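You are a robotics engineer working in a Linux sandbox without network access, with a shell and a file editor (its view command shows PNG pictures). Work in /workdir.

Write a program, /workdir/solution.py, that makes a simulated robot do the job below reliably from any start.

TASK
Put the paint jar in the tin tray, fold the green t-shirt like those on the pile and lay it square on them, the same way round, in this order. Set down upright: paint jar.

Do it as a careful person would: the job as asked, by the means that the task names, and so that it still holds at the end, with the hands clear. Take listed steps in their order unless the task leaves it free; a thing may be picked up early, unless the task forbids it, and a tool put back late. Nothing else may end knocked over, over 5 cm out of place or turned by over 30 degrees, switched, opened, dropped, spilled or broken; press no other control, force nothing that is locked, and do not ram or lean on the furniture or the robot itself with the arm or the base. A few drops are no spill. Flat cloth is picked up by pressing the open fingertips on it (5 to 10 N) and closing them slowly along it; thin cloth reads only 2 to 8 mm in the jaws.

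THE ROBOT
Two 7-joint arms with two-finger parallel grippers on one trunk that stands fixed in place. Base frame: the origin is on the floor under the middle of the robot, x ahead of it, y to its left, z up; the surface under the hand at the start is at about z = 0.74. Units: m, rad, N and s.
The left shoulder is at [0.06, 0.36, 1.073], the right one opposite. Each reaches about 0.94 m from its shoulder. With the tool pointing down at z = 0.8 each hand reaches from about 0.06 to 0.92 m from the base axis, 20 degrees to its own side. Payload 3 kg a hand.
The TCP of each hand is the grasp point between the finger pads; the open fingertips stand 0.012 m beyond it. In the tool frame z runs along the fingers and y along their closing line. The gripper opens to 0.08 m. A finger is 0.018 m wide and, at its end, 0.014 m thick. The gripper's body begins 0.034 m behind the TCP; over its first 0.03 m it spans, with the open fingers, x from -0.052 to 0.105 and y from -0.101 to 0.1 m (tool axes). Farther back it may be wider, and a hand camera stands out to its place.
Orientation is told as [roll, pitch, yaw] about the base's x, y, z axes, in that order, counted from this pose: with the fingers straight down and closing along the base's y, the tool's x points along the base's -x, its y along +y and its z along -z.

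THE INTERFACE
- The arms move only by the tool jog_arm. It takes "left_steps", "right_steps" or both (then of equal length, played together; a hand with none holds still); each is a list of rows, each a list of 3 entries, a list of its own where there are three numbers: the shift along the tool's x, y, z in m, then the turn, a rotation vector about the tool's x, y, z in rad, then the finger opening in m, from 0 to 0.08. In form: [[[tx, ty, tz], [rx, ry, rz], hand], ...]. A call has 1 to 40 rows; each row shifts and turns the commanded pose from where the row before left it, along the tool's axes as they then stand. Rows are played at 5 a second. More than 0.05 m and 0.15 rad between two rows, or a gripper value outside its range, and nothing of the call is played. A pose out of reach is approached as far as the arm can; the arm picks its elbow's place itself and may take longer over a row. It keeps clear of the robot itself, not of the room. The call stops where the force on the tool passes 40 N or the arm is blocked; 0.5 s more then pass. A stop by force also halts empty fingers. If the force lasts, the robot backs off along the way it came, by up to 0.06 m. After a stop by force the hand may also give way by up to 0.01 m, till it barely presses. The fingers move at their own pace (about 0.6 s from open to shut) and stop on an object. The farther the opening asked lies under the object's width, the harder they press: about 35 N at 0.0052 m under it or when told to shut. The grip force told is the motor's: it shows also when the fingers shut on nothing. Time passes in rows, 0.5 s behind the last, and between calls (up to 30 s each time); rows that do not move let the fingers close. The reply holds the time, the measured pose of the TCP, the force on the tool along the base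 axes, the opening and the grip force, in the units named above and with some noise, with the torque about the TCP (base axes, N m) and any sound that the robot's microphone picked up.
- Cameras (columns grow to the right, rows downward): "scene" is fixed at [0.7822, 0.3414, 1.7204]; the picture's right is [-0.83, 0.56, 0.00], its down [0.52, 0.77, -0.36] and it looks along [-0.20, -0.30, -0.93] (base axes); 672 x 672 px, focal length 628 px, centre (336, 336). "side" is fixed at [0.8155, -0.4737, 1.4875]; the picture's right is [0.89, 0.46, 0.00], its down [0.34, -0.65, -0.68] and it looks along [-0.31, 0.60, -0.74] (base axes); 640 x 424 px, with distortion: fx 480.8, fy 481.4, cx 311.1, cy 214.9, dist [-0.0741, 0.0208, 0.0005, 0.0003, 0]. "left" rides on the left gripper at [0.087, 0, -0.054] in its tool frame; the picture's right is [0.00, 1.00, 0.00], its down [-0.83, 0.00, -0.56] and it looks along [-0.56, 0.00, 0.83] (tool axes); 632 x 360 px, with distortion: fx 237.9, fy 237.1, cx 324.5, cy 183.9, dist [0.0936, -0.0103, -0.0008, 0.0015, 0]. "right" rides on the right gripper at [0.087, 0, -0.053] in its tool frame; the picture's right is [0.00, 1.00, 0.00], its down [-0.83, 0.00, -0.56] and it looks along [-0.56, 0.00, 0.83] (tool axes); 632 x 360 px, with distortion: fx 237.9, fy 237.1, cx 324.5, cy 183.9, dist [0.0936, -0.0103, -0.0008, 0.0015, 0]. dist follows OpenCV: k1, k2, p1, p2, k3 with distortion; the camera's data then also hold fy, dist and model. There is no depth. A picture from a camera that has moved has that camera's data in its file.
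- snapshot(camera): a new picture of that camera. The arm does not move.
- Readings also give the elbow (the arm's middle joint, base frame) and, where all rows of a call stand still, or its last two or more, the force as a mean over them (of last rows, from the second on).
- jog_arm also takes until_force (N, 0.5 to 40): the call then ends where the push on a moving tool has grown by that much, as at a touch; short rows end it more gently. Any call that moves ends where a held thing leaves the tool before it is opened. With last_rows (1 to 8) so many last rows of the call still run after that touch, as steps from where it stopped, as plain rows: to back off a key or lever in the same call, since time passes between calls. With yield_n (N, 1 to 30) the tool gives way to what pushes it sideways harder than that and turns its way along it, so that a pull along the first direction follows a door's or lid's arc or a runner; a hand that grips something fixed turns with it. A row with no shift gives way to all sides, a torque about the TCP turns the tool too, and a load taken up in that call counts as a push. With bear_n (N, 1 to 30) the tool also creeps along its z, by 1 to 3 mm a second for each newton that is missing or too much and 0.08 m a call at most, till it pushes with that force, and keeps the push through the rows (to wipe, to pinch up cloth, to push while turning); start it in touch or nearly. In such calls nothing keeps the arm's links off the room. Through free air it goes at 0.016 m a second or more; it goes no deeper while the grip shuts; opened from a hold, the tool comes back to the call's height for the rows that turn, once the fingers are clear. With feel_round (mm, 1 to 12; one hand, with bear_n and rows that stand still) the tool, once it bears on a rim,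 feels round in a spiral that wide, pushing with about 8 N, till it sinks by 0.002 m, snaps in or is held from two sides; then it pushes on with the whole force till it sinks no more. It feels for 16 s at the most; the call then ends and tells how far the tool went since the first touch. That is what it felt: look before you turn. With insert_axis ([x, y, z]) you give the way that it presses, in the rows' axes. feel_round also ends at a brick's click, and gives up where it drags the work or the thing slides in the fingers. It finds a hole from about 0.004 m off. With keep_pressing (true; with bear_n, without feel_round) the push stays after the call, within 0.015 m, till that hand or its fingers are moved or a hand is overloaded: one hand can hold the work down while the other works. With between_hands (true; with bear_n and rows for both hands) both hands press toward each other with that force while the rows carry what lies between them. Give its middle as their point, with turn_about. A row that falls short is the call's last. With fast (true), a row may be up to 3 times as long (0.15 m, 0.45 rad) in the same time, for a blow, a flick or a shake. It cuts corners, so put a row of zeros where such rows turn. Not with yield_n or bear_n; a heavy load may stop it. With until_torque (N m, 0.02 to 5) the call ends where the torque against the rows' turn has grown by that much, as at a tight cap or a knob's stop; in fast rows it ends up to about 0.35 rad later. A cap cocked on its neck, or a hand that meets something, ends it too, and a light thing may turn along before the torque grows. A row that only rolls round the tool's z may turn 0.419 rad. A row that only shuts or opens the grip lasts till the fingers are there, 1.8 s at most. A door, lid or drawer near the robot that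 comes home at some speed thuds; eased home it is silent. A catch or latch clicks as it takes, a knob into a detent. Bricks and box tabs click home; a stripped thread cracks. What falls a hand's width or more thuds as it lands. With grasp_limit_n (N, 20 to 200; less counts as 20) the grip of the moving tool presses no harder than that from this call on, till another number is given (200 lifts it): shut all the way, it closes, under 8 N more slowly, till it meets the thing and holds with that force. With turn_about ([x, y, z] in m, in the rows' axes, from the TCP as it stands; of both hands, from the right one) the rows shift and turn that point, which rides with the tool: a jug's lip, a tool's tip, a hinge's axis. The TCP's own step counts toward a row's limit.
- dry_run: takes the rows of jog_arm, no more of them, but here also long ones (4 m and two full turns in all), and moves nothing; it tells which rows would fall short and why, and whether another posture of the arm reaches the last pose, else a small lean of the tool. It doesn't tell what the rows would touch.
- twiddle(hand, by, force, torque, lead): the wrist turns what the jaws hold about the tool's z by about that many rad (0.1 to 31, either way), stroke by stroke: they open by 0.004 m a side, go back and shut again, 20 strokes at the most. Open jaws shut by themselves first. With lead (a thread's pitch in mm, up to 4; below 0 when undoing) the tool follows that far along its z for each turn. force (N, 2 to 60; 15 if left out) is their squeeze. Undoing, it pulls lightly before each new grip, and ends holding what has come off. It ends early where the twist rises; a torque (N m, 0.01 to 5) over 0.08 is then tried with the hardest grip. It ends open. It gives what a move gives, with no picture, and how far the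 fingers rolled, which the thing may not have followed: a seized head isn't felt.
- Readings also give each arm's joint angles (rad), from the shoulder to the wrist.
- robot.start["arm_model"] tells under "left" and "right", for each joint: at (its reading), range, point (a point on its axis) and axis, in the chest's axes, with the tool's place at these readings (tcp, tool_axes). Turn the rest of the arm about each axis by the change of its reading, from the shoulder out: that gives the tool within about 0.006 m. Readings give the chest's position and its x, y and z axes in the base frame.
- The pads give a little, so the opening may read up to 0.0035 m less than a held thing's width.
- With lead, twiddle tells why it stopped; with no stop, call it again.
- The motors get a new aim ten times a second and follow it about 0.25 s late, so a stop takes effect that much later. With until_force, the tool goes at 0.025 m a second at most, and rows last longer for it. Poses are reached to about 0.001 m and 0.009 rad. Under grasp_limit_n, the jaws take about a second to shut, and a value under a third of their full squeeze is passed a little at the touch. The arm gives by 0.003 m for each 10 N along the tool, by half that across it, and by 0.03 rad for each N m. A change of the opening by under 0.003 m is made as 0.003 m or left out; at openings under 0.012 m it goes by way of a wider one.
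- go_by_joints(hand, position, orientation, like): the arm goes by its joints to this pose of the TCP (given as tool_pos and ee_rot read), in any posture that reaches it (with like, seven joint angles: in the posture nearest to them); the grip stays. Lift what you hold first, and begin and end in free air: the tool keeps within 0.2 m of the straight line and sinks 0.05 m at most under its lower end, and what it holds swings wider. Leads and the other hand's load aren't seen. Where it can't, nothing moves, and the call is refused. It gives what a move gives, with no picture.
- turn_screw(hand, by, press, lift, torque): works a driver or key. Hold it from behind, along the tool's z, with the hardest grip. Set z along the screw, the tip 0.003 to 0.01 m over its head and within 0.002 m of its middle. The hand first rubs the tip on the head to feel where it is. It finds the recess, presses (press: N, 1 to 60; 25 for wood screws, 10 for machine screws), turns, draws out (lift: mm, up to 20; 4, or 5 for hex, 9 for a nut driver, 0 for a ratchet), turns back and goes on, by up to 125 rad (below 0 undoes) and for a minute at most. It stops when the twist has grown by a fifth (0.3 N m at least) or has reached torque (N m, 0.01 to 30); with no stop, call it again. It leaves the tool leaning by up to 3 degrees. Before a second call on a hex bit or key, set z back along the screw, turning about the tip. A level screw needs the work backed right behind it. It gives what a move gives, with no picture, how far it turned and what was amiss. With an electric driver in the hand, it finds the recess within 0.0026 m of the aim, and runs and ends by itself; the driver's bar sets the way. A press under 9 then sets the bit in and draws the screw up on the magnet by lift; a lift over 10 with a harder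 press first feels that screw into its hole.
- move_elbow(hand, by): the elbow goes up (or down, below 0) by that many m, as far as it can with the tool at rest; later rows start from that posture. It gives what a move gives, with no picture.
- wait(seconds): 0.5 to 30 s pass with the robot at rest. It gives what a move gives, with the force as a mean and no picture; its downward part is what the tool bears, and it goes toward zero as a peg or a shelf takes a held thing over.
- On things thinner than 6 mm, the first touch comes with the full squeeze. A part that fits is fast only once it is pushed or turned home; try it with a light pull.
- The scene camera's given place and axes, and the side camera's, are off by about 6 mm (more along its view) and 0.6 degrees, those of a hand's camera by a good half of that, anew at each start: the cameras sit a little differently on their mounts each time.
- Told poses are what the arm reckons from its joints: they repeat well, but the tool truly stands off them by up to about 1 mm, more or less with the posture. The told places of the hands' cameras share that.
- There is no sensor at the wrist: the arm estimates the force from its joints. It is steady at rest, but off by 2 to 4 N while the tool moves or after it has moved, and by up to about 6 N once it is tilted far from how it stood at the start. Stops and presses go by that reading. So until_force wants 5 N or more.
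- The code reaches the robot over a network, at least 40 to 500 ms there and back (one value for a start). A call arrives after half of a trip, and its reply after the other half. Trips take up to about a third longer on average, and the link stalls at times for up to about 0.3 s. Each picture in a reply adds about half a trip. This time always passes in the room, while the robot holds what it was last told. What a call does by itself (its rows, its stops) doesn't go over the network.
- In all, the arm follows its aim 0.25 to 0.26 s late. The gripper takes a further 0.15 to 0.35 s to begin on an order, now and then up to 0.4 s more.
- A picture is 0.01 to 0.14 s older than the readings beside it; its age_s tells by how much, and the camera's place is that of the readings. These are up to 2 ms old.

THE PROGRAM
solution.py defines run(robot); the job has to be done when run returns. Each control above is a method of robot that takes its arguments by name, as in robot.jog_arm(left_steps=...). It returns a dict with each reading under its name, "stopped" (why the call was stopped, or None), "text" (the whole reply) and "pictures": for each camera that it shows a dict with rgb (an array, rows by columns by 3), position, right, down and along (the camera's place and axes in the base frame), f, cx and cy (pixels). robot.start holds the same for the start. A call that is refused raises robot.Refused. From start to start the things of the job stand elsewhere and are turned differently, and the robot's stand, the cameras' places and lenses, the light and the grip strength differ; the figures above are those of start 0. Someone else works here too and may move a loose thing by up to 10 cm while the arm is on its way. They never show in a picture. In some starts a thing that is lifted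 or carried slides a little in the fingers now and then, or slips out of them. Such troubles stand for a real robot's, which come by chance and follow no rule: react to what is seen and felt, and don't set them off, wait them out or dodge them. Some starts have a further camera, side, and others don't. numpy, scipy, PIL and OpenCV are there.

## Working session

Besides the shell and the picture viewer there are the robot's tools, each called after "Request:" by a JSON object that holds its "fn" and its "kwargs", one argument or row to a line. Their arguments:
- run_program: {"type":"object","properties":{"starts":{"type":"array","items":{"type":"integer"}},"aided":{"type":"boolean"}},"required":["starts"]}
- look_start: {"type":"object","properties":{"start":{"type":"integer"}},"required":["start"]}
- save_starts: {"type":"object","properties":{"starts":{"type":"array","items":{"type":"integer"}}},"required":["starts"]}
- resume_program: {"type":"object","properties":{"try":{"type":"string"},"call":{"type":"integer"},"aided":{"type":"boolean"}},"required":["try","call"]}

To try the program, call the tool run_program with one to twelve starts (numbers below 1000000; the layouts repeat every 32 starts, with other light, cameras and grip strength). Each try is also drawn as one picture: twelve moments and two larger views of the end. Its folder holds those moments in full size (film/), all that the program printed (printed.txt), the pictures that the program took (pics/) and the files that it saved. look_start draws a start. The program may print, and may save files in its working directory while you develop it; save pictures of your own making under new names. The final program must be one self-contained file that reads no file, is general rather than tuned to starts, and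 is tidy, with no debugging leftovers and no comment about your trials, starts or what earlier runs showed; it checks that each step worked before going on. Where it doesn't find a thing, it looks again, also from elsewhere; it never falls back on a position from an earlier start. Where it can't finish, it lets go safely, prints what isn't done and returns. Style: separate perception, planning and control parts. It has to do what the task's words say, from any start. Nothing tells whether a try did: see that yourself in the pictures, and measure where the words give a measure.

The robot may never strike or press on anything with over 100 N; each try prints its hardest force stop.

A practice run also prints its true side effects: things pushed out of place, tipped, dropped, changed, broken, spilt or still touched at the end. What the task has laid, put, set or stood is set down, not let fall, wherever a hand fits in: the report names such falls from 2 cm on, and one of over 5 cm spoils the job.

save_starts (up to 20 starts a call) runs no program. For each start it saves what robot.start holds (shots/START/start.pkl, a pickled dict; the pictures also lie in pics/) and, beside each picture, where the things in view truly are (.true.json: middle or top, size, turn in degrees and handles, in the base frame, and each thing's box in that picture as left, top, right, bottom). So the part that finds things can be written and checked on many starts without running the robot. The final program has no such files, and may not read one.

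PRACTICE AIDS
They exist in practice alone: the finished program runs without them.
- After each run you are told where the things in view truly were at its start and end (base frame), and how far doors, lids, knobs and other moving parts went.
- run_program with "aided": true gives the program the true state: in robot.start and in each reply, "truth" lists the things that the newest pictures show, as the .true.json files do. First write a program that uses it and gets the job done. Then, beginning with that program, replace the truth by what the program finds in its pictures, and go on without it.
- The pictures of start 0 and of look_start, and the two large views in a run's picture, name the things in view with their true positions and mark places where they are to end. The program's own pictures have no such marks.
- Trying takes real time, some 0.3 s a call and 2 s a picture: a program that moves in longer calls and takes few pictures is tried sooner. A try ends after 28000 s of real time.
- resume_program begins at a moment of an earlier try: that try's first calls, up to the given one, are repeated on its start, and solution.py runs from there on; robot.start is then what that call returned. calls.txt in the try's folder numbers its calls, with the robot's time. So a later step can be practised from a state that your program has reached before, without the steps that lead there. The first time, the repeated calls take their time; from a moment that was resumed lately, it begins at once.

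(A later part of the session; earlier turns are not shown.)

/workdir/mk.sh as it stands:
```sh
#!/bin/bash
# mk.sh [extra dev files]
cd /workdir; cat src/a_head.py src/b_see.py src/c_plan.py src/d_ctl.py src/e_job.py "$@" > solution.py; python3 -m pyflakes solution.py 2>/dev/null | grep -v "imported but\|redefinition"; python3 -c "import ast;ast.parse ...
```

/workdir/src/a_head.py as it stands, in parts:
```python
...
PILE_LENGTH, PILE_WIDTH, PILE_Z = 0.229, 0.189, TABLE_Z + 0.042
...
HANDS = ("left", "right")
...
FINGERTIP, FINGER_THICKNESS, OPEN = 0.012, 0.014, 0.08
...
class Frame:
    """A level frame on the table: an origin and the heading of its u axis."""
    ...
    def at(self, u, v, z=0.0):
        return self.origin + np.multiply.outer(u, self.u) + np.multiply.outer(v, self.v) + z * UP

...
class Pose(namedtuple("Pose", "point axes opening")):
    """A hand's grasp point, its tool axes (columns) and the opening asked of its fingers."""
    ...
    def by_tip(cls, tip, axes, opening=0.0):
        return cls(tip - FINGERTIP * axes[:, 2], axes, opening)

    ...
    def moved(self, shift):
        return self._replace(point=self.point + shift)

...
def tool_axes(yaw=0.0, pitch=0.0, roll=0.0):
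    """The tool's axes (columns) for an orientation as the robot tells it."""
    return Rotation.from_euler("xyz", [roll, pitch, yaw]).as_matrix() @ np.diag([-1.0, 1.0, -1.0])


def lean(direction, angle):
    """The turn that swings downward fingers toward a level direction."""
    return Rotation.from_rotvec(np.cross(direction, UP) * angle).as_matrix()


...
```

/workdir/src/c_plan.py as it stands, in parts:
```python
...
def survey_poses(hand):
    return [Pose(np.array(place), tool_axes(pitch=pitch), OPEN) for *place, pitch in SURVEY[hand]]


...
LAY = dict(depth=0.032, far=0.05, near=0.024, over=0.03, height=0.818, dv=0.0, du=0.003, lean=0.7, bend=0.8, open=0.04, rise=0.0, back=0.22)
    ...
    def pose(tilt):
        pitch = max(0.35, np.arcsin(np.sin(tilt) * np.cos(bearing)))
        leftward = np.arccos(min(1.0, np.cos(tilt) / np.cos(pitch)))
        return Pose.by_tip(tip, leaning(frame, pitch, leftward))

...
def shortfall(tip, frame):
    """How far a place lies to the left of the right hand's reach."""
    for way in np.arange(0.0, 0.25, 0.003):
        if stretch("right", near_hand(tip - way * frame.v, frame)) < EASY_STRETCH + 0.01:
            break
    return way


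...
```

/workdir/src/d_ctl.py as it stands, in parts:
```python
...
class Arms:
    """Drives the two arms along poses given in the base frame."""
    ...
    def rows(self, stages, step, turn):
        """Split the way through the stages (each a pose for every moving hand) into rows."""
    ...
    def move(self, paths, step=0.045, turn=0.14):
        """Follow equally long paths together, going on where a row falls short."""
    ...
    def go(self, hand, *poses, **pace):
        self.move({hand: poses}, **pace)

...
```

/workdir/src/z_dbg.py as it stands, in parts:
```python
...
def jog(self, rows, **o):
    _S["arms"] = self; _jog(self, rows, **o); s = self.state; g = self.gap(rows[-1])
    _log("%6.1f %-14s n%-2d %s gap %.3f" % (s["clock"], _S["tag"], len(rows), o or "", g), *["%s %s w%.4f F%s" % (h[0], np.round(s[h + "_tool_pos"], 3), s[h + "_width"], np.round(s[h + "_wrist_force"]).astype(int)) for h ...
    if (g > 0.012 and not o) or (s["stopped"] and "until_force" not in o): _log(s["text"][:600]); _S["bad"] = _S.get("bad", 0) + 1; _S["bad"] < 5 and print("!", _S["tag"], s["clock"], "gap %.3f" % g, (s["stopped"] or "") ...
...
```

```bash
cd /workdir && ls runs/038*/ && for s in 59 27; do d=$(ls -d runs/038*/*_$s 2>/dev/null || ls -d runs/038*/*$s*); echo $d; grep -n "push_pile\|measure_pile" $d/log.txt | cut -c1-230 | head -20; done
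```

```text
runs/038_start15/:
calls.txt
film
film.png
frames.pkl
log.txt
pics
printed.txt
solution.py
t01_start.pkl
t02_put_jar_in_tray.pkl
t03_put_jar_in_tray.pkl
t04_grip_jar.pkl
t05_grip_jar.pkl
t06_set_jar_down.pkl
t07_put_jar_in_tray.pkl
t08_put_jar_in_tray.pkl
t09_bring_in_reach.pkl
t10_bring_in_reach.pkl
t11_bring_in_reach.pkl
t12_fold_sides.pkl
t13_fold_in_half.pkl
t14_measure_pile.pkl
t15_lift_edge.pkl
t16_smooth.pkl
t17_smooth.pkl
t18_smooth.pkl
v01_start.pkl
v02_put_jar_in_tray.pkl
v03_put_jar_in_tray.pkl
v04_grip_jar.pkl
v05_grip_jar.pkl
v06_set_jar_down.pkl
v07_put_jar_in_tray.pkl
v08_put_jar_in_tray.pkl
v09_bring_in_reach.pkl
v10_bring_in_reach.pkl
v11_bring_in_reach.pkl
v12_fold_sides.pkl
v13_fold_in_half.pkl
v14_measure_pile.pkl
v15_lift_edge.pkl
v16_smooth.pkl
v17_smooth.pkl
v18_smooth.pkl

runs/038_start20/:
calls.txt
film
film.png
frames.pkl
log.txt
pics
printed.txt
solution.py
t01_start.pkl
t02_put_jar_in_tray.pkl
t03_put_jar_in_tray.pkl
t04_grip_jar.pkl
t05_grip_jar.pkl
t06_set_jar_down.pkl
t07_put_jar_in_tray.pkl
t08_put_jar_in_tray.pkl
t09_bring_in_reach.pkl
t10_bring_in_reach.pkl
t11_fold_sides.pkl
t12_fold_in_half.pkl
t13_measure_pile.pkl
t14_lift_edge.pkl
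t15_smooth.pkl
t16_smooth.pkl
t17_smooth.pkl
v01_start.pkl
v02_put_jar_in_tray.pkl
v03_put_jar_in_tray.pkl
v04_grip_jar.pkl
v05_grip_jar.pkl
v06_set_jar_down.pkl
v07_put_jar_in_tray.pkl
v08_put_jar_in_tray.pkl
v09_bring_in_reach.pkl
v10_bring_in_reach.pkl
v11_fold_sides.pkl
v12_fold_in_half.pkl
v13_measure_pile.pkl
v14_lift_edge.pkl
v15_smooth.pkl
v16_smooth.pkl
v17_smooth.pkl

runs/038_start21/:
calls.txt
film
film.png
frames.pkl
log.txt
pics
printed.txt
solution.py
t01_start.pkl
t02_put_jar_in_tray.pkl
t03_put_jar_in_tray.pkl
t04_grip_jar.pkl
t05_grip_jar.pkl
t06_set_jar_down.pkl
t07_put_jar_in_tray.pkl
t08_put_jar_in_tray.pkl
t09_bring_in_reach.pkl
t10_bring_in_reach.pkl
t11_fold_sides.pkl
t12_fold_in_half.pkl
t13_measure_pile.pkl
t14_lift_edge.pkl
t15_smooth.pkl
t16_smooth.pkl
t17_smooth.pkl
v01_start.pkl
v02_put_jar_in_tray.pkl
v03_put_jar_in_tray.pkl
v04_grip_jar.pkl
v05_grip_jar.pkl
v06_set_jar_down.pkl
v07_put_jar_in_tray.pkl
v08_put_jar_in_tray.pkl
v09_bring_in_reach.pkl
v10_bring_in_reach.pkl
v11_fold_sides.pkl
v12_fold_in_half.pkl
v13_measure_pile.pkl
v14_lift_edge.pkl
v15_smooth.pkl
v16_smooth.pkl
v17_smooth.pkl

runs/038_start23/:
calls.txt
film
film.png
frames.pkl
log.txt
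pics
printed.txt
solution.py
t01_start.pkl
t02_put_jar_in_tray.pkl
t03_put_jar_in_tray.pkl
t04_grip_jar.pkl
t05_grip_jar.pkl
t06_set_jar_down.pkl
t07_put_jar_in_tray.pkl
t08_put_jar_in_tray.pkl
t09_bring_in_reach.pkl
t10_bring_in_reach.pkl
t11_bring_in_reach.pkl
t12_fold_sides.pkl
t13_fold_in_half.pkl
t14_measure_pile.pkl
t15_lift_edge.pkl
t16_smooth.pkl
t17_smooth.pkl
t18_smooth.pkl
v01_start.pkl
v02_put_jar_in_tray.pkl
v03_put_jar_in_tray.pkl
v04_grip_jar.pkl
v05_grip_jar.pkl
v06_set_jar_down.pkl
v07_put_jar_in_tray.pkl
v08_put_jar_in_tray.pkl
v09_bring_in_reach.pkl
v10_bring_in_reach.pkl
v11_bring_in_reach.pkl
v12_fold_sides.pkl
v13_fold_in_half.pkl
v14_measure_pile.pkl
v15_lift_edge.pkl
v16_smooth.pkl
v17_smooth.pkl
v18_smooth.pkl

runs/038_start25/:
calls.txt
film
film.png
frames.pkl
log.txt
pics
printed.txt
solution.py
t01_start.pkl
t02_put_jar_in_tray.pkl
t03_put_jar_in_tray.pkl
t04_grip_jar.pkl
t05_grip_jar.pkl
t06_set_jar_down.pkl
t07_put_jar_in_tray.pkl
t08_put_jar_in_tray.pkl
t09_bring_in_reach.pkl
t10_bring_in_reach.pkl
t11_fold_sides.pkl
t12_fold_in_half.pkl
t13_measure_pile.pkl
t14_lift_edge.pkl
t15_smooth.pkl
t16_smooth.pkl
t17_smooth.pkl
v01_start.pkl
v02_put_jar_in_tray.pkl
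v03_put_jar_in_tray.pkl
v04_grip_jar.pkl
v05_grip_jar.pkl
v06_set_jar_down.pkl
v07_put_jar_in_tray.pkl
v08_put_jar_in_tray.pkl
v09_bring_in_reach.pkl
v10_bring_in_reach.pkl
v11_fold_sides.pkl
v12_fold_in_half.pkl
v13_measure_pile.pkl
v14_lift_edge.pkl
v15_smooth.pkl
v16_smooth.pkl
v17_smooth.pkl

runs/038_start27/:
calls.txt
film
film.png
frames.pkl
log.txt
pics
printed.txt
solution.py
t01_start.pkl
t02_put_jar_in_tray.pkl
t03_put_jar_in_tray.pkl
t04_grip_jar.pkl
t05_grip_jar.pkl
t06_set_jar_down.pkl
t07_put_jar_in_tray.pkl
t08_put_jar_in_tray.pkl
t09_bring_in_reach.pkl
t10_bring_in_reach.pkl
t11_bring_in_reach.pkl
t12_fold_sides.pkl
t13_fold_in_half.pkl
t14_measure_pile.pkl
t15_measure_pile.pkl
t16_lift_edge.pkl
t17_smooth.pkl
t18_smooth.pkl
t19_smooth.pkl
t20_stack.pkl
v01_start.pkl
v02_put_jar_in_tray.pkl
v03_put_jar_in_tray.pkl
v04_grip_jar.pkl
v05_grip_jar.pkl
v06_set_jar_down.pkl
v07_put_jar_in_tray.pkl
v08_put_jar_in_tray.pkl
v09_bring_in_reach.pkl
v10_bring_in_reach.pkl
v11_bring_in_reach.pkl
v12_fold_sides.pkl
v13_fold_in_half.pkl
v14_measure_pile.pkl
v15_measure_pile.pkl
v16_lift_edge.pkl
v17_smooth.pkl
v18_smooth.pkl
v19_smooth.pkl
v20_stack.pkl

runs/038_start28/:
calls.txt
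film
film.png
frames.pkl
log.txt
pics
printed.txt
solution.py
t01_start.pkl
t02_put_jar_in_tray.pkl
t03_put_jar_in_tray.pkl
t04_grip_jar.pkl
t05_grip_jar.pkl
t06_set_jar_down.pkl
t07_put_jar_in_tray.pkl
t08_put_jar_in_tray.pkl
t09_bring_in_reach.pkl
t10_bring_in_reach.pkl
t11_fold_sides.pkl
t12_fold_in_half.pkl
t13_measure_pile.pkl
t14_lift_edge.pkl
t15_smooth.pkl
t16_smooth.pkl
t17_smooth.pkl
v01_start.pkl
v02_put_jar_in_tray.pkl
v03_put_jar_in_tray.pkl
v04_grip_jar.pkl
v05_grip_jar.pkl
v06_set_jar_down.pkl
v07_put_jar_in_tray.pkl
v08_put_jar_in_tray.pkl
v09_bring_in_reach.pkl
v10_bring_in_reach.pkl
v11_fold_sides.pkl
v12_fold_in_half.pkl
v13_measure_pile.pkl
v14_lift_edge.pkl
v15_smooth.pkl
v16_smooth.pkl
v17_smooth.pkl

runs/038_start30/:
calls.txt
film
film.png
frames.pkl
log.txt
pics
printed.txt
solution.py
t01_start.pkl
t02_put_jar_in_tray.pkl
t03_put_jar_in_tray.pkl
t04_grip_jar.pkl
t05_grip_jar.pkl
t06_set_jar_down.pkl
t07_put_jar_in_tray.pkl
t08_put_jar_in_tray.pkl
t09_bring_in_reach.pkl
t10_bring_in_reach.pkl
t11_fold_sides.pkl
t12_fold_in_half.pkl
t13_measure_pile.pkl
t14_lift_edge.pkl
t15_smooth.pkl
t16_smooth.pkl
t17_smooth.pkl
v01_start.pkl
v02_put_jar_in_tray.pkl
v03_put_jar_in_tray.pkl
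v04_grip_jar.pkl
v05_grip_jar.pkl
v06_set_jar_down.pkl
v07_put_jar_in_tray.pkl
v08_put_jar_in_tray.pkl
v09_bring_in_reach.pkl
v10_bring_in_reach.pkl
v11_fold_sides.pkl
v12_fold_in_half.pkl
v13_measure_pile.pkl
v14_lift_edge.pkl
v15_smooth.pkl
v16_smooth.pkl
v17_smooth.pkl

runs/038_start31/:
calls.txt
film
film.png
frames.pkl
log.txt
pics
printed.txt
solution.py
t01_start.pkl
t02_put_jar_in_tray.pkl
t03_put_jar_in_tray.pkl
t04_grip_jar.pkl
t05_grip_jar.pkl
t06_set_jar_down.pkl
t07_put_jar_in_tray.pkl
t08_put_jar_in_tray.pkl
t09_bring_in_reach.pkl
t10_bring_in_reach.pkl
t11_fold_sides.pkl
t12_fold_in_half.pkl
t13_measure_pile.pkl
t14_lift_edge.pkl
t15_smooth.pkl
t16_smooth.pkl
t17_smooth.pkl
t18_smooth.pkl
v01_start.pkl
v02_put_jar_in_tray.pkl
v03_put_jar_in_tray.pkl
v04_grip_jar.pkl
v05_grip_jar.pkl
v06_set_jar_down.pkl
v07_put_jar_in_tray.pkl
v08_put_jar_in_tray.pkl
v09_bring_in_reach.pkl
v10_bring_in_reach.pkl
v11_fold_sides.pkl
v12_fold_in_half.pkl
v13_measure_pile.pkl
v14_lift_edge.pkl
v15_smooth.pkl
v16_smooth.pkl
v17_smooth.pkl
v18_smooth.pkl

runs/038_start59/:
calls.txt
film
film.png
frames.pkl
log.txt
pics
printed.txt
solution.py
t01_start.pkl
t02_put_jar_in_tray.pkl
t03_put_jar_in_tray.pkl
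t04_grip_jar.pkl
t05_grip_jar.pkl
t06_set_jar_down.pkl
t07_put_jar_in_tray.pkl
t08_put_jar_in_tray.pkl
t09_bring_in_reach.pkl
t10_bring_in_reach.pkl
t11_bring_in_reach.pkl
t12_fold_sides.pkl
t13_fold_in_half.pkl
t14_measure_pile.pkl
v01_start.pkl
v02_put_jar_in_tray.pkl
v03_put_jar_in_tray.pkl
v04_grip_jar.pkl
v05_grip_jar.pkl
v06_set_jar_down.pkl
v07_put_jar_in_tray.pkl
v08_put_jar_in_tray.pkl
v09_bring_in_reach.pkl
v10_bring_in_reach.pkl
v11_bring_in_reach.pkl
v12_fold_sides.pkl
v13_fold_in_half.pkl
v14_measure_pile.pkl

ls: cannot access 'runs/038*/*59*': No such file or directory
grep: /log.txt: No such file or directory
ls: cannot access 'runs/038*/*27*': No such file or directory
grep: /log.txt: No such file or directory
```

```bash
cd /workdir && cat src/b_see.py; cat tt.py; cat dev/air.py | head -60
```

```text
# ---------------------------------------------------------------------------------------------
# Perception
# ---------------------------------------------------------------------------------------------
TABLE_AREA = ((0.2, 1.05), (-0.6, 0.75))


def project(camera, points):
    """Pixels of points in the base frame; those out of the lens's field land off the picture."""
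    offset = points - camera["position"]
    depth = np.maximum(offset @ camera["along"], 1e-3)
    x, y = offset @ camera["right"] / depth, offset @ camera["down"] / depth
    k1, k2, p1, p2, k3 = camera.get("dist", np.zeros(5))
    r2 = np.minimum(x * x + y * y, 3.0)
    gain = 1 + r2 * (k1 + r2 * (k2 + r2 * k3))
    column = camera["f"] * (x * gain + 2 * p1 * x * y + p2 * (r2 + 2 * x * x)) + camera["cx"]
    row = camera.get("fy", camera["f"]) * (y * gain + p1 * (r2 + 2 * y * y) + 2 * p2 * x * y) + camera["cy"]
    return np.where(r2 < 3.0, column, -9).astype(np.float32), np.where(r2 < 3.0, row, -9).astype(np.float32)


class View:
    """A hand camera's picture.  Colours are taken relative to the table's wood, which cancels
    the light and the camera's cast."""

    def __init__(self, picture, opening):
        self.camera = picture
        rgb = cv2.GaussianBlur(picture["rgb"].astype(np.float32), (0, 0), 0.8) + 4
        red, green, blue = np.moveaxis(np.log(rgb), -1, 0)
        rows, columns = np.indices(red.shape)
        between_fingers = np.abs(columns - picture["cx"]) < picture["f"] * opening / 0.25 * (opening > 0.06)
        clear = (rows < picture["cy"] + 0.24 * picture["f"]) | between_fingers
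        tone = np.dstack([green - red, blue - green, np.log(rgb.sum(-1))])
        wooden = clear & (red - blue > 0.25) & (red - green < 0.55 * (red - blue)) & (red > green)
        tone -= np.median(tone[wooden if wooden.any() else clear], axis=0)
        self.layers = np.dstack([tone, clear]).astype(np.float32)


class TopView:
    """A view as it would look from straight above, true to scale at the height z."""

    def __init__(self, view, frame, z, area, cell=0.001):
        self.frame, self.cell = frame, cell
        self.u, self.v = (np.arange(low, high, cell) for low, high in area)
        pixels = project(view.camera, frame.at(*np.meshgrid(self.u, self.v, indexing="ij"), z))
        greener, bluer, self.light, clear = np.moveaxis(cv2.remap(view.layers, *pixels, cv2.INTER_LINEAR), -1, 0)
        self.seen = clear > 0.99
        self.cloth = self.seen & (greener - 0.8 * bluer > 0.17) & (greener > 0.2)
        self.grey = self.seen & ~self.cloth & (greener + bluer > 0.4)
        self.dark = self.seen & ~self.cloth & (greener + bluer > 0.2) & (self.light < -0.5)
        self.wood = self.seen & (np.abs(greener) < 0.14) & (np.abs(bluer) < 0.2)

    def disc(self, diameter):
        size = int(diameter / self.cell) | 1
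        return cv2.getStructuringElement(cv2.MORPH_ELLIPSE, (size, size))

    def solid(self, mask, speck=0.004, gap=0.008):
        """The mask without specks, cracks and holes."""
        mask = cv2.morphologyEx(mask.astype(np.uint8), cv2.MORPH_OPEN, self.disc(speck))
        return ndimage.binary_fill_holes(cv2.morphologyEx(mask, cv2.MORPH_CLOSE, self.disc(gap)))

    def index(self, u, v):
        return np.array([(u - self.u[0]) / self.cell, (v - self.v[0]) / self.cell])


def placed(outline, u, v, yaw):
    cos, sin = np.cos(yaw), np.sin(yaw)
    return outline @ [[cos, sin], [-sin, cos]] + (u, v)


def search_outline(top, mask, outline, yaws):
    """The frame in which the outline best covers the mask and leaves a margin free, and a
    score for it (1 is perfect)."""
    signed = np.where(top.seen, np.where(mask, 1, -1), 0).astype(np.float32)
    middle = outline.mean(0)
    half = int((np.linalg.norm(outline - middle, axis=1).max() + 0.03) / top.cell)
    best = (None, -np.inf)
    for yaw in yaws:
        inside = np.zeros((2 * half + 1,) * 2, np.uint8)
        corners = placed(outline - middle, 0, 0, yaw)[:, ::-1] / top.cell + half
        cv2.fillPoly(inside, [np.round(corners).astype(np.int32)], 1)
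        margin = cv2.dilate(inside, top.disc(0.04)) - inside
        pattern = (inside / inside.sum() - margin / margin.sum()).astype(np.float32) / 2
        scores = cv2.filter2D(signed, -1, pattern, borderType=cv2.BORDER_CONSTANT)
        i, j = np.unravel_index(scores.argmax(), scores.shape)
        if scores[i, j] > best[1]:
            best = (top.frame.shifted(top.u[i], top.v[j], yaw).shifted(*-middle), float(scores[i, j]))
    return best


def fit_outline(top, mask, outline):
    """The frame, near the top view's own, that lays the outline on the mask's border, and the
    share of the outline that is seen on that border."""
    distance = (ndimage.distance_transform_edt(~mask) - ndimage.distance_transform_edt(mask)) * top.cell
    usable = cv2.erode(top.seen.astype(np.uint8), top.disc(0.016))
    rim = np.vstack([np.linspace(a, b, int(np.linalg.norm(b - a) / 0.004), endpoint=False)
                     for a, b in zip(outline, np.roll(outline, -1, axis=0))])
    visible = ndimage.map_coordinates(usable, top.index(*rim.T), order=0) > 0
    if visible.sum() < 10:
        return top.frame, 0.0

    def misfit(shift):
        return ndimage.map_coordinates(distance, top.index(*placed(rim[visible], *shift).T), order=1, mode="nearest")

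    fit = least_squares(misfit, np.zeros(3), loss="soft_l1", f_scale=0.003, x_scale=[0.01, 0.01, 0.1])
    return top.frame.shifted(*fit.x), float((np.abs(fit.fun) < 0.008).sum() / len(rim))


def find_outline(view, select, z, outline, yaws, area=TABLE_AREA):
    """Where an outline lies at the height z, and how much of it was confirmed."""
    top = TopView(view, BASE, z, area, cell=0.004)
    frame, score = search_outline(top, select(top), outline, yaws)
    if score < 0.45:
        return None, 0.0
    top = TopView(view, frame, z, list(zip(outline.min(0) - 0.04, outline.max(0) + 0.04)))
    return fit_outline(top, select(top), outline)


def cloth_of(top):
    return top.solid(top.cloth)


def metal_of(top):
    return top.solid(top.grey)


def around(point, radius):
    return [(point[0] - radius, point[0] + radius), (point[1] - radius, point[1] + radius)]


def find_shirt(view, least=0.6):
    """The frame at the middle of the open shirt's hem."""
    frame, share = find_outline(view, cloth_of, TABLE_Z + 0.004, SHIRT_OUTLINE, np.radians(np.arange(-180, 180, 6)))
    return frame if share >= least else None


def find_pile(view, least=0.5, area=TABLE_AREA):
    """The frame at the middle of the pile's top."""
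    frame, share = find_outline(view, cloth_of, PILE_Z - 0.01, PILE_OUTLINE, np.radians(np.arange(-90, 90, 5)), area)
    return frame if share >= least else None


def find_tray(view, least=0.55, area=TABLE_AREA):
    outline = rectangle(TRAY_SIDE, TRAY_SIDE)
    frame, share = find_outline(view, metal_of, TABLE_Z + 0.016, outline, np.radians(np.arange(-45, 45, 6)), area)
    return frame if share >= least else None


def find_jar(view, area=TABLE_AREA):
    """The middle of the upright jar, from its round black lid."""
    lid_z = TABLE_Z + JAR_HEIGHT - LID_HEIGHT / 3
    top = TopView(view, BASE, lid_z, area, cell=0.0015)
    labels, count = ndimage.label(top.solid(top.dark, speck=0.012))
    best, best_error = None, 1.0
    for label in range(1, count + 1):
        blob = labels == label
        if (cv2.dilate(blob.astype(np.uint8), top.disc(0.004)) & ~top.seen).any():
            continue
        i, j = np.nonzero(blob)
        points = np.stack([top.u[i], top.v[j]])
        middle = np.append(points.mean(1), lid_z)
        short, long = 4 * np.sqrt(np.maximum(np.linalg.eigvalsh(np.cov(points)), 0))
        sight = middle - view.camera["position"]
        rim = LID_HEIGHT / 2 * np.hypot(*sight[:2]) / abs(sight[2])
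        error = max(abs(short - JAR_WIDTH) / 0.01, abs(long - JAR_WIDTH - rim) / (0.009 + rim))
        if error < best_error:
            best, best_error = middle * (1, 1, 0), error
    return best


def table_edge(view, start, direction):
    """How far the table is seen to go on from a point along a level direction."""
    frame = Frame(start, np.arctan2(direction[1], direction[0]))
    top = TopView(view, frame, TABLE_Z, ((0.0, 0.6), (-0.05, 0.05)), cell=0.002)
    return float(np.median([top.u[column].max(initial=0.0) for column in top.solid(top.wood, speck=0.008).T]))


class Band(namedtuple("Band", "frame length u left right")):
    """A shirt with its sides folded in: the frame at the middle of its near edge, its length,
    and its left and right edges (v) at each u."""

    def edges(self, low, high):
        part = (self.u >= low) & (self.u <= high)
        return float(np.median(self.left[part])), float(np.median(self.right[part]))

    def width(self, low, high):
        left, right = self.edges(low, high)
        return left - right


def trace_band(view, frame, z, length):
    """The outline, in the given frame, of the piece of cloth that lies along its u axis."""
    top = TopView(view, frame, z, ((-0.1, length + 0.1), (-0.3, 0.3)))
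    labels, _ = ndimage.label(cloth_of(top))
    along = labels[(top.u > 0) & (top.u < length)][:, np.abs(top.v) < 0.03]
    if (along > 0).mean() < 0.3:
        return None
    mask = labels == np.bincount(along[along > 0]).argmax()
    rows = mask.any(1)
    left, right = np.where(mask, top.v, -1).max(1)[rows], np.where(mask, top.v, 1).min(1)[rows]
    middle = mask[:, np.abs(top.v - np.median(left + right) / 2) < 0.03]
    near = np.median(top.u[middle.argmax(0)])
    return Band(frame.shifted(near), top.u[rows].max() - near, top.u[rows] - near, left, right)


def find_band(view, frame, z, length):
    """The same outline in its own frame."""
    band = trace_band(view, frame, z, length)
    if band is None or band.length < 0.12:
        return None
    body = (band.u > 0.03) & (band.u < band.length - 0.04)
    slope, offset = np.polyfit(band.u[body], (band.left + band.right)[body] / 2, 1)
    return trace_band(view, band.frame.shifted(0, offset, np.arctan(slope)), z, band.length)


def cloth_share(view, frame, z, area):
    """The share of the visible part of an area that cloth covers."""
    top = TopView(view, frame, z, area)
    return top.cloth.sum() / max(top.seen.sum(), 1)


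def find_print(view, frame, z):
    """The frame at the tip of the pale print on a folded shirt's front, if that is up."""
    top = TopView(view, frame, z, ((-0.11, 0.09), (-0.09, 0.09)))
    if top.cloth.mean() < 0.3:
        return None
    plain, palest = np.median(top.light[top.cloth]), np.percentile(top.light[top.cloth | top.grey], 99)
    pale = (top.cloth | top.grey) & (top.light > (plain + palest) / 2)
    labels, count = ndimage.label(top.solid(pale, speck=0.0, gap=0.012))
    if palest - plain < 0.2 or not count:
        return None
    i, j = np.nonzero(labels == np.bincount(labels[labels > 0]).argmax())
    if len(i) * top.cell ** 2 < 0.0015:
        return None
    rows = np.unique(i)
    rows = rows[rows > rows.max() - 0.085 / top.cell]
    slope, offset = np.polyfit(top.u[rows] - top.u[rows[-1]], [top.v[j[i == row]].mean() for row in rows], 1)
    return frame.shifted(top.u[rows[-1]], offset, np.arctan(slope))


import sys, pickle, numpy as np, glob
exec(open('src/a_head.py').read()+open('src/b_see.py').read())
run=sys.argv[1] if sys.argv[1]!='last' else sorted(glob.glob('runs/*'))[-1][5:8]
which=sys.argv[2] if len(sys.argv)>2 else 'all'
def things(f):
    T=pickle.load(open(f,'rb')); return T['things'] if isinstance(T,dict) else T
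for d in sorted(glob.glob('runs/%s_*'%run),key=lambda d:int(d.split('start')[-1])):
    n=int(d.split('start')[-1]); P=None
    try: Q=Frame(*pickle.load(open(d+'/frames.pkl','rb'))['lay_on_pile'])
    except Exception: continue
    for f in sorted(glob.glob(d+'/t*_measure_pile.pkl'))[-1:]:
        p=max([t for t in things(f) if t['name']=='folded green t-shirt'],key=lambda t:t['centre'][2]); P=Frame(p['centre'],np.radians(p['yaw']+90))
    fs=sorted(glob.glob(d+'/v*_smooth.pkl'))
    if which=='ref': fs=sorted(glob.glob(d+'/v*_measure_pile.pkl'))[-1:]
    elif which!='all': fs=[fs[int(k)] for k in which.split(',')] if fs else []
    for f in fs:
        v=View(*pickle.load(open(f,'rb'))); pr=find_print(v,Q,PILE_Z+(0.022 if which!='ref' else 0))
        out=["%3d"%n]
        if pr is None: out.append('no print')
        else: out.append("print %3.0f,%3.0f %4.1f"%(*(1000*np.array(Q.local(pr.origin))),np.degrees(pr.yaw-Q.yaw)))
        if which=='ref' and P: out.append("seen pile %3.0f,%3.0f %4.1f"%(*(1000*np.array(P.local(Q.origin))),np.degrees(Q.yaw-P.yaw)))
        elif P:
          for s in [t for t in things(f.replace('/v','/t')) if t['name']=='green t-shirt'][:1]:
            L=lambda p:"%d,%d"%tuple(1000*np.array(P.local(np.array(p))))
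            C=np.array([P.local(np.array(c)) for c in s['corners']])*1000
            out+=['c',L(s['centre']),'neck',L(s['neck']),'top %d'%(1000*(s['top_z']-0.782)),'u %d..%d v %d..%d'%(C[:,0].min(),C[:,0].max(),C[:,1].min(),C[:,1].max())]
        print(*out)

# ======== in-air test ========
LIFT = 0.035
_pose = Arms.pose
Arms.pose = lambda self, hand: _pose(self, hand).moved(-LIFT * UP)
_swing = Arms.swing
Arms.swing = lambda self, hand, pose: _swing(self, hand, pose.moved(LIFT * UP))
def packet_of(n, length):
    shirt = Frame(SHIRTS[n][:2], SHIRTS[n][2])
    room = min((shirt.at(0, s * HEM_HALF)[0] - FRONTS[n]) / shirt.u[0] for s in (1, -1)) - 0.012
    shirt = shirt.shifted(-draw_distance(shirt, room))
    frame = half_fold(shirt, {})[2].shifted(SHIRT_LENGTH - length)
    u = np.arange(0, length, 0.001)
    return Band(frame, length, u, 0 * u + 0.094, 0 * u - 0.094)
def run(robot):
    arms = Arms(robot); rec = []
    _j = Arms.jog
    def jog(self, rows, **o):
        _j(self, rows, **o); rec.append((self.state["left_elbow"][1], self.gap(rows[-1])))
    Arms.jog = jog
    for n in TESTS[start_id(robot)]:
        packet = packet_of(n, 0.222); pile = Frame(PILES[n][:2], PILES[n][2]); frame = packet.frame; out = []
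        def mark(tag):
            _log("##", n, tag); out.append("%s %.2f%s" % (tag, max(r[0] for r in rec), "" if len(rec) < 2 or max(r[1] for r in rec) < 0.012 else " GAP%.2f" % max(r[1] for r in rec))); rec.clear(); _S["tag"] = "%d after %s" % (n, tag)
        _S["bad"] = 9; t0 = arms.state["clock"]
        try:
            arms.swing("right", view_pose(frame, 0.055, TABLE_Z + 0.34)); arms.swing("left", view_pose(pile, -0.04, PILE_Z + 0.27))
            approach = {"left": 0.13 * UP + 0.08 * frame.v, "right": 0.13 * UP - 0.04 * frame.u - 0.08 * frame.v}
            pinches = edge_pinches(packet, LAY["depth"])
            arms.move({hand: [pinch.pose.moved(approach[hand]), pinch.pose.moved(0.03 * UP), pinch.pose, pinch.pose.moved(pinch.draw - 0.008 * UP)] for hand, pinch in pinches.items()}); mark("pinch")
            held = arms.poses(); arms.move(peel(packet, held), step=0.03, turn=0.12); mark("peel")
            carry, arc = page_turn(packet, held, LAY["depth"], pile, EDGES[n])
            arms.move(carry, step=0.03, turn=0.12); mark("carry")
            arms.move(arc); mark("arc")
            arms.move({hand: brush_off(pose, pile) for hand, pose in arms.poses().items()}); mark("brush")
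            arms.move(withdrawal(arms.poses(), pile)); mark("part")
            arms.go("left", view_pose(pile, -0.04, PILE_Z + 0.27)); arms.settle("left"); arms.swing("right", survey_poses("right")[0]); mark("view")
            arms.go("left", *[s[0] for s in strokes(pile)]); mark("sm")
            arms.go("left", view_pose(pile, -0.04, PILE_Z + 0.27)); rec.clear()
        except Exception as e:
            out.append("EXC " + str(e)[:90])
            try:
                arms.go("left", arms.pose("left").moved(0.05 * UP))
            except Exception: pass
            try: arms.swing("left", survey_poses("left")[0]); arms.swing("right", survey_poses("right")[0])
            except Exception as e: print("EXC2", str(e)[:80])
        print(n, " ".join(o for o in out if "GAP" in o or "EXC" in o or float(o.split()[1]) > 0.395), "t%.0f" % (arms.state["clock"] - t0))
```

```bash
cd /workdir && for s in 59 27; do d=runs/038_start$s; echo $d; grep -n "push_pile\|measure_pile" $d/log.txt | cut -c1-200 | head -20; done; tail -12 runs/038_start59/log.txt | cut -c1-300; head -c 1500 dev/ids.py; ls dev
```

```text
runs/038_start59
47:  93.3 measure_pile   n1   gap 0.001 l [0.541 0.491 1.052] w0.0794 F[-2  2 -1] el 0.38 q -0.1 -0.1 -0.0 1.4 | 
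48:== measure_pile 
49:  97.3 push_pile      n15  gap 0.007 l [0.564 0.604 0.831] w0.0794 F[  1 -11   4] el 0.41 q -0.1 -0.3 -0.1 0.5 | 
50:  98.4 push_pile      n15 {'until_force': 7} gap 0.070 l [0.564 0.604 0.829] w0.0794 F[-3 -1 -1] el 0.41 q -0.1 -0.3 -0.1 0.5 | stopped in row 2 (left hand): the force on the tool changed by as muc
runs/038_start27
47:  85.6 measure_pile   n1   gap 0.001 l [0.533 0.488 1.052] w0.0800 F[ 0 -1  1] el 0.38 q -0.1 -0.2 -0.0 1.4 | 
48:== measure_pile 
49:  89.4 push_pile      n15  gap 0.002 l [0.557 0.602 0.83 ] w0.0800 F[-1  0  0] el 0.41 q -0.1 -0.3 -0.0 0.5 | 
50:  93.0 push_pile      n15 {'until_force': 7} gap 0.001 l [0.557 0.602 0.761] w0.0800 F[-2 -1  2] el 0.42 q -0.1 -0.3 0.0 0.3 | 
51:  97.9 push_pile      n22  gap 0.001 l [0.578 0.474 0.76 ] w0.0800 F[-1  2  1] el 0.36 q 0.1 -0.3 0.0 0.3 | 
52:  99.3 push_pile      n4   gap 0.001 l [0.575 0.489 0.88 ] w0.0800 F[-1  0 -1] el 0.36 q 0.2 -0.4 -0.1 0.6 | 
53:== push_pile 
54: 102.5 measure_pile   n13  gap 0.002 l [0.553 0.37  1.051] w0.0800 F[-1  1 -1] el 0.36 q 0.1 -0.2 0.1 1.4 | 
55:== measure_pile 
89: 170.6 push_pile      n14  gap 0.002 l [0.629 0.237 0.83 ] w0.0800 F[-1 -1  2] el 0.21 q 0.8 -0.6 0.1 0.8 | 
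90: 174.2 push_pile      n15 {'until_force': 7} gap 0.001 l [0.628 0.238 0.759] w0.0800 F[-2 -1  3] el 0.18 q 0.9 -0.6 0.3 0.7 | 
91: 179.9 push_pile      n26  gap 0.002 l [0.597 0.39  0.759] w0.0800 F[-1 -1  1] el 0.23 q 0.7 -0.6 0.3 0.5 | 
92: 181.3 push_pile      n4   gap 0.002 l [0.6   0.376 0.879] w0.0800 F[-2  0 -1] el 0.26 q 0.9 -0.8 0.1 0.7 | 
93:== push_pile 
  76.6 fold_in_half   n9  {'bear_n': 7.0} gap 0.007 l [ 0.413 -0.007  0.758] w0.0343 F[-1  2  7] r [ 0.41  -0.148  0.759] w0.0337 F[-2  0  5] el 0.24 q 0.4 0.4 0.5 -0.0 | 0.0 0.6 1.3 -0.0 | 
  78.0 fold_in_half   n4  {'bear_n': 7.0} gap 0.002 l [ 0.429 -0.008  0.759] w0.0042 F[-3 -1  8] r [ 0.426 -0.148  0.76 ] w0.0042 F[-2  0  5] el 0.24 q 0.4 0.4 0.5 0.0 | 0.1 0.5 1.2 0.0 | 
  80.9 fold_in_half   n9   gap 0.003 l [ 0.384 -0.006  0.907] w0.0042 F[ 0  0 -1] r [ 0.38  -0.147  0.908] w0.0040 F[-1  0  0] el 0.29 q 0.3 0.5 0.6 0.7 | 0.2 0.3 0.6 0.8 | 
  83.9 fold_in_half   n12  gap 0.002 l [ 0.683 -0.025  0.781] w0.0042 F[0 0 1] r [ 0.68  -0.165  0.779] w0.0042 F[-1 -2  2] el 0.25 q 0.3 0.3 0.2 1.0 | 0.1 0.1 0.3 0.9 | 
  86.4 fold_in_half   n7   gap 0.001 l [ 0.721 -0.025  0.84 ] w0.0341 F[-1  0 -1] r [ 0.718 -0.166  0.838] w0.0341 F[-1 -2  0] el 0.25 q 0.3 0.2 0.2 1.2 | 0.1 0.1 0.3 1.1 | 
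  91.4 fold_in_half   n18  gap 0.003 l [0.544 0.49  1.051] w0.0794 F[-2  1 -2] r [ 0.556 -0.081  1.08 ] w0.0801 F[-1  0  0] el 0.38 q -0.1 -0.1 -0.0 1.4 | 0.4 0.1 0.1 1.5 | 
== fold_in_half B(len 0.219 w 0.189 0.193)
  93.3 measure_pile   n1   gap 0.001 l [0.541 0.491 1.052] w0.0794 F[-2  2 -1] el 0.38 q -0.1 -0.1 -0.0 1.4 | 
== measure_pile 
  97.3 push_pile      n15  gap 0.007 l [0.564 0.604 0.831] w0.0794 F[  1 -11   4] el 0.41 q -0.1 -0.3 -0.1 0.5 | 
  98.4 push_pile      n15 {'until_force': 7} gap 0.070 l [0.564 0.604 0.829] w0.0794 F[-3 -1 -1] el 0.41 q -0.1 -0.3 -0.1 0.5 | stopped in row 2 (left hand): the force on the tool changed by as much as was as
 101.2 start          n7   gap 0.001 l [0.565 0.604 0.901] w0.0794 F[ 0 -2  0] r [ 0.556 -0.08   1.08 ] w0.0801 F[-2 -1  0] el 0.40 q -0.1 -0.3 -0.1 0.6 | 0.4 0.1 0.1 1.5 | 

IDS = {3: [0.8822, 0.1288, 1.7033, 0.6329, 0.2813, 1.0465], 181: [0.6938, 0.0109, 1.7416, 0.4582, 0.267, 1.0206], 245: [0.7286, 0.113, 1.7401, 0.577, 0.3016, 1.0774], 23: [0.9027, 0.1491, 1.7425, 0.5676, 0.2758, 0.9829], 277: [0.6734, 0.3822, 1.712, 0.5725, 0.2914, 1.0574], 8: [0.7888, 0.1936, 1.7125, 0.4617, 0.245, 0.9825], 5: [0.8288, 0.3556, 1.7023, 0.4751, 0.2967, 1.0335], 17: [0.5758, 0.2095, 1.7319, 0.5232, 0.3394, 1.0256], 26: [0.7059, 0.294, 1.7287, 0.5644, 0.2519, 1.0716], 137: [0.6446, 0.177, 1.7654, 0.5468, 0.3756, 1.003], 27: [0.8569, -0.0088, 1.7049, 0.5955, 0.3302, 1.0121], 213: [0.4862, 0.1347, 1.7434, 0.5427, 0.2648, 0.9965], 21: [0.5969, 0.4073, 1.6834, 0.4646, 0.2674, 1.0537], 9: [0.5867, 0.3141, 1.7541, 0.5067, 0.3066, 0.973], 2: [0.4854, 0.3743, 1.6992, 0.4454, 0.2542, 1.0011], 11: [0.9416, 0.2796, 2.0409, 0.5757, 0.3708, 1.0002], 25: [0.723, -0.0798, 1.71, 0.556, 0.3295, 1.0527], 13: [0.6887, 0.3334, 2.1003, 0.5767, 0.3331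, 1.0433], 6: [0.4402, 0.2335, 1.7378, 0.4666, 0.2746, 0.9894], 14: [0.8041, 0.2146, 1.7003, 0.5707, 0.2836, 1.0526], 85: [0.8181, 0.1044, 2.0858, 0.4882, 0.2717, 1.0297], 19: [0.4697, 0.2702, 1.743, 0.4845, 0.3249, 0.999], 29: [0.7975, 0.1707, 1.7358, 0.5344, 0.274, 0.985], 30: [0.8706, 0.2565, 1.7366, 0.4957, 0.283, 0.982], 53: [0.7164, 0.0801, 1.7435, 0.5533, 0.3399, 0.9996], 24: [0.7082, 0.2359, 1.7687, 0.5803, 0.3051, 1.0575], 149: [0.7961, 0.1983, 1.7197, 0.5987, 0.3312, 1.0413], 105: [0.6877, 0.0225, 1.7483, 0.5702, 0.304, 0.9967air.py
base.py
cloth.py
common2.py
e1.py
e10.py
e11.py
e12.py
e13.py
e14.py
e15.py
e16.py
e17.py
e18.py
e19.py
e2.py
e20.py
e21.py
e22.py
e23.py
e24.py
e3.py
e30.py
e4.py
e5.py
e6.py
e7.py
e8.py
e9.py
edges_probe.py
front_probe.py
ids.py
laydata.py
layouts.py
mkids.py
right_probe.py
t.py
truth.py
turn.py
wall_probe.py
```

```bash
cd /workdir && python3 - <<'E'
exec(open('src/a_head.py').read()+open('src/b_see.py').read()+open('src/c_plan.py').read())
import glob
for f in glob.glob('dev/*.py'):
    s=open(f).read()
    if 'PILES =' in s or 'PILES=' in s: print(f); exec(s.split('def ')[0])
for n in range(32):
    p=Frame(PILES[n][:2],PILES[n][2])
    print(n,np.round(PILES[n][:2],3),round(np.degrees(PILES[n][2]),1),'edge',round(EDGES[n],3),'gap %.3f'%(EDGES[n]-p.at(0,PILE_WIDTH/2)[1]),'short %.3f'%shortfall(p.at(LAY["near"] - PILE_LENGTH / 2, PILE_WIDTH / 2 + LAY["over"], PILE_Z + 0.16), p))
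E
```

```text
dev/laydata.py
0 [0.506 0.278] -2.0 edge 0.544 gap 0.172 short 0.000
1 [0.538 0.379] 1.0 edge 0.536 gap 0.063 short 0.015
2 [0.522 0.376] 8.0 edge 0.54 gap 0.070 short 0.000
3 [0.518 0.344] -9.0 edge 0.54 gap 0.103 short 0.000
4 [0.498 0.408] 0.0 edge 0.652 gap 0.150 short 0.027
5 [0.568 0.3  ] 11.0 edge 0.536 gap 0.143 short 0.000
6 [0.528 0.242] -9.0 edge 0.548 gap 0.213 short 0.000
7 [0.51  0.316] 7.0 edge 0.54 gap 0.130 short 0.000
8 [0.523 0.34 ] 18.0 edge 0.536 gap 0.106 short 0.000
9 [0.484 0.356] 11.0 edge 0.58 gap 0.131 short 0.000
10 [0.481 0.356] -17.0 edge 0.592 gap 0.146 short 0.003
11 [0.567 0.358] -9.0 edge 0.54 gap 0.089 short 0.030
12 [0.572 0.329] 1.0 edge 0.532 gap 0.109 short 0.000
13 [0.427 0.287] -6.0 edge 0.536 gap 0.155 short 0.000
14 [0.483 0.363] -3.0 edge 0.536 gap 0.079 short 0.000
15 [0.511 0.311] -1.0 edge 0.54 gap 0.135 short 0.000
16 [0.472 0.367] 2.0 edge 0.532 gap 0.071 short 0.000
17 [0.418 0.343] 13.0 edge 0.532 gap 0.097 short 0.000
18 [0.539 0.298] 0.0 edge 0.588 gap 0.196 short 0.000
19 [0.486 0.224] 6.0 edge 0.544 gap 0.226 short 0.000
20 [0.516 0.228] 9.0 edge 0.532 gap 0.211 short 0.000
21 [0.512 0.299] 9.0 edge 0.532 gap 0.140 short 0.000
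22 [0.418 0.286] -5.0 edge 0.544 gap 0.164 short 0.000
23 [0.506 0.234] 8.0 edge 0.538 gap 0.210 short 0.000
24 [0.524 0.378] 10.0 edge 0.544 gap 0.073 short 0.000
25 [0.431 0.298] 4.0 edge 0.54 gap 0.148 short 0.000
26 [0.482 0.374] -9.0 edge 0.536 gap 0.069 short 0.006
27 [0.576 0.492] 9.0 edge 0.636 gap 0.051 short 0.135
28 [0.43  0.283] -12.0 edge 0.536 gap 0.161 short 0.000
29 [0.568 0.385] 12.0 edge 0.548 gap 0.071 short 0.003
30 [0.529 0.238] 13.0 edge 0.544 gap 0.214 short 0.000
31 [0.419 0.309] -3.0 edge 0.54 gap 0.137 short 0.000
```

```bash
cd /workdir && cat > dev/e31.py <<'E'

def run(robot):
    arms = Arms(robot)
    arms.move({hand: survey_poses(hand)[:1] for hand in HANDS})
    for z in (0.85,):
      for yaw in (0.24, 0.0, -0.24):
        for ln in (0.0, 0.15, 0.3):
            f = Frame((0.56, 0.55), yaw)
            axes = lean(f.v, ln) @ tool_axes(yaw + np.pi / 2)
            p = Pose.by_tip(f.at(0, 0, z), axes, OPEN)
            arms.go("left", p)
            arms.jog(arms.rows([{"left": p.moved(np.array([0, 0.12, 0]))}], 0.004, 0.14), until_force=6)
            s = arms.state
            tip = arms.pose("left").tip
            r = robot.wait(seconds=0.5)
            print(yaw, ln, "tip y %.3f" % tip[1], np.round(r["left_wrist_force"], 1), np.round(r["left_moment"], 2), "el %.2f" % s["left_elbow"][1], bool(s["stopped"]))
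            arms.state = r
            arms.go("left", p)
E
./mk.sh dev/e31.py
```

```text
(no output)
```

Request:
{"fn": "run_program", "kwargs": {
  "starts": [59]
}}

```text
start 59: the program ran to its end; ended at 69 s after 37 calls; force stops 0; side effects: none; picture: runs/039_start59/film.png
truly, at the start (base frame, m): paint jar middle [0.711, 0.314, 0.764], turned 139.0 degrees; tin tray top [0.839, 0.388, 0.744], turned -116.0 degrees; green t-shirt middle [0.669, -0.074, 0.742], its own corners (two of the hem, then the upper outer ends) [[0.436, -0.239, 0.742], [0.439, 0.094, 0.742], [0.786, 0.178, 0.743], [0.782, -0.327, 0.743]], the middle of its top edge [0.872, -0.075, 0.742], 100% lying open; folded green t-shirt middle [0.576, 0.492, 0.771], turned -81.0 degrees; folded green t-shirt middle [0.578, 0.49, 0.75], turned -84.0 degrees
truly, at the end (base frame, m): paint jar middle [0.711, 0.314, 0.764], turned 139.0 degrees; tin tray top [0.839, 0.388, 0.744], turned -116.0 degrees; green t-shirt middle [0.669, -0.074, 0.742], its own corners (two of the hem, then the upper outer ends) [[0.436, -0.239, 0.742], [0.439, 0.094, 0.742], [0.786, 0.178, 0.743], [0.782, -0.327, 0.743]], the middle of its top edge [0.872, -0.075, 0.742], 100% lying open; folded green t-shirt middle [0.576, 0.492, 0.771], turned -81.0 degrees; folded green t-shirt middle [0.578, 0.49, 0.75], turned -84.0 degrees; tin tray middle [0.839, 0.388, 0.75], turned -116.0 degrees
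0.24 0.0 tip y 0.596 [-0.5 -0.8  0.2] [ 0.21 -0.24  0.02] el 0.43 True
0.24 0.15 tip y 0.605 [-0.3 -0.6  0.5] [-0.07 -0.31 -0.08] el 0.41 True
0.24 0.3 tip y 0.614 [-1.  -0.1 -1.1] [ 0.09 -0.35  0.  ] el 0.40 True
0.0 0.0 tip y 0.598 [-0.7 -0.8 -0.6] [ 0.17 -0.41 -0.18] el 0.43 True
0.0 0.15 tip y 0.607 [-1.3  0.3 -0.1] [-0.07 -0.51 -0.15] el 0.42 True
0.0 0.3 tip y 0.617 [-0.5  0.6 -0.4] [ 0.09 -0.27  0.  ] el 0.40 True
-0.24 0.0 tip y 0.596 [-0.1 -1.  -0.7] [-0.03 -0.29 -0.11] el 0.43 True
-0.24 0.15 tip y 0.604 [-0.9 -0.5 -0.7] [ 0.17 -0.51 -0.25] el 0.42 True
-0.24 0.3 tip y 0.615 [-1.1 -2.4 -0.5] [ 0.34 -0.32 -0.09] el 0.41 True
```

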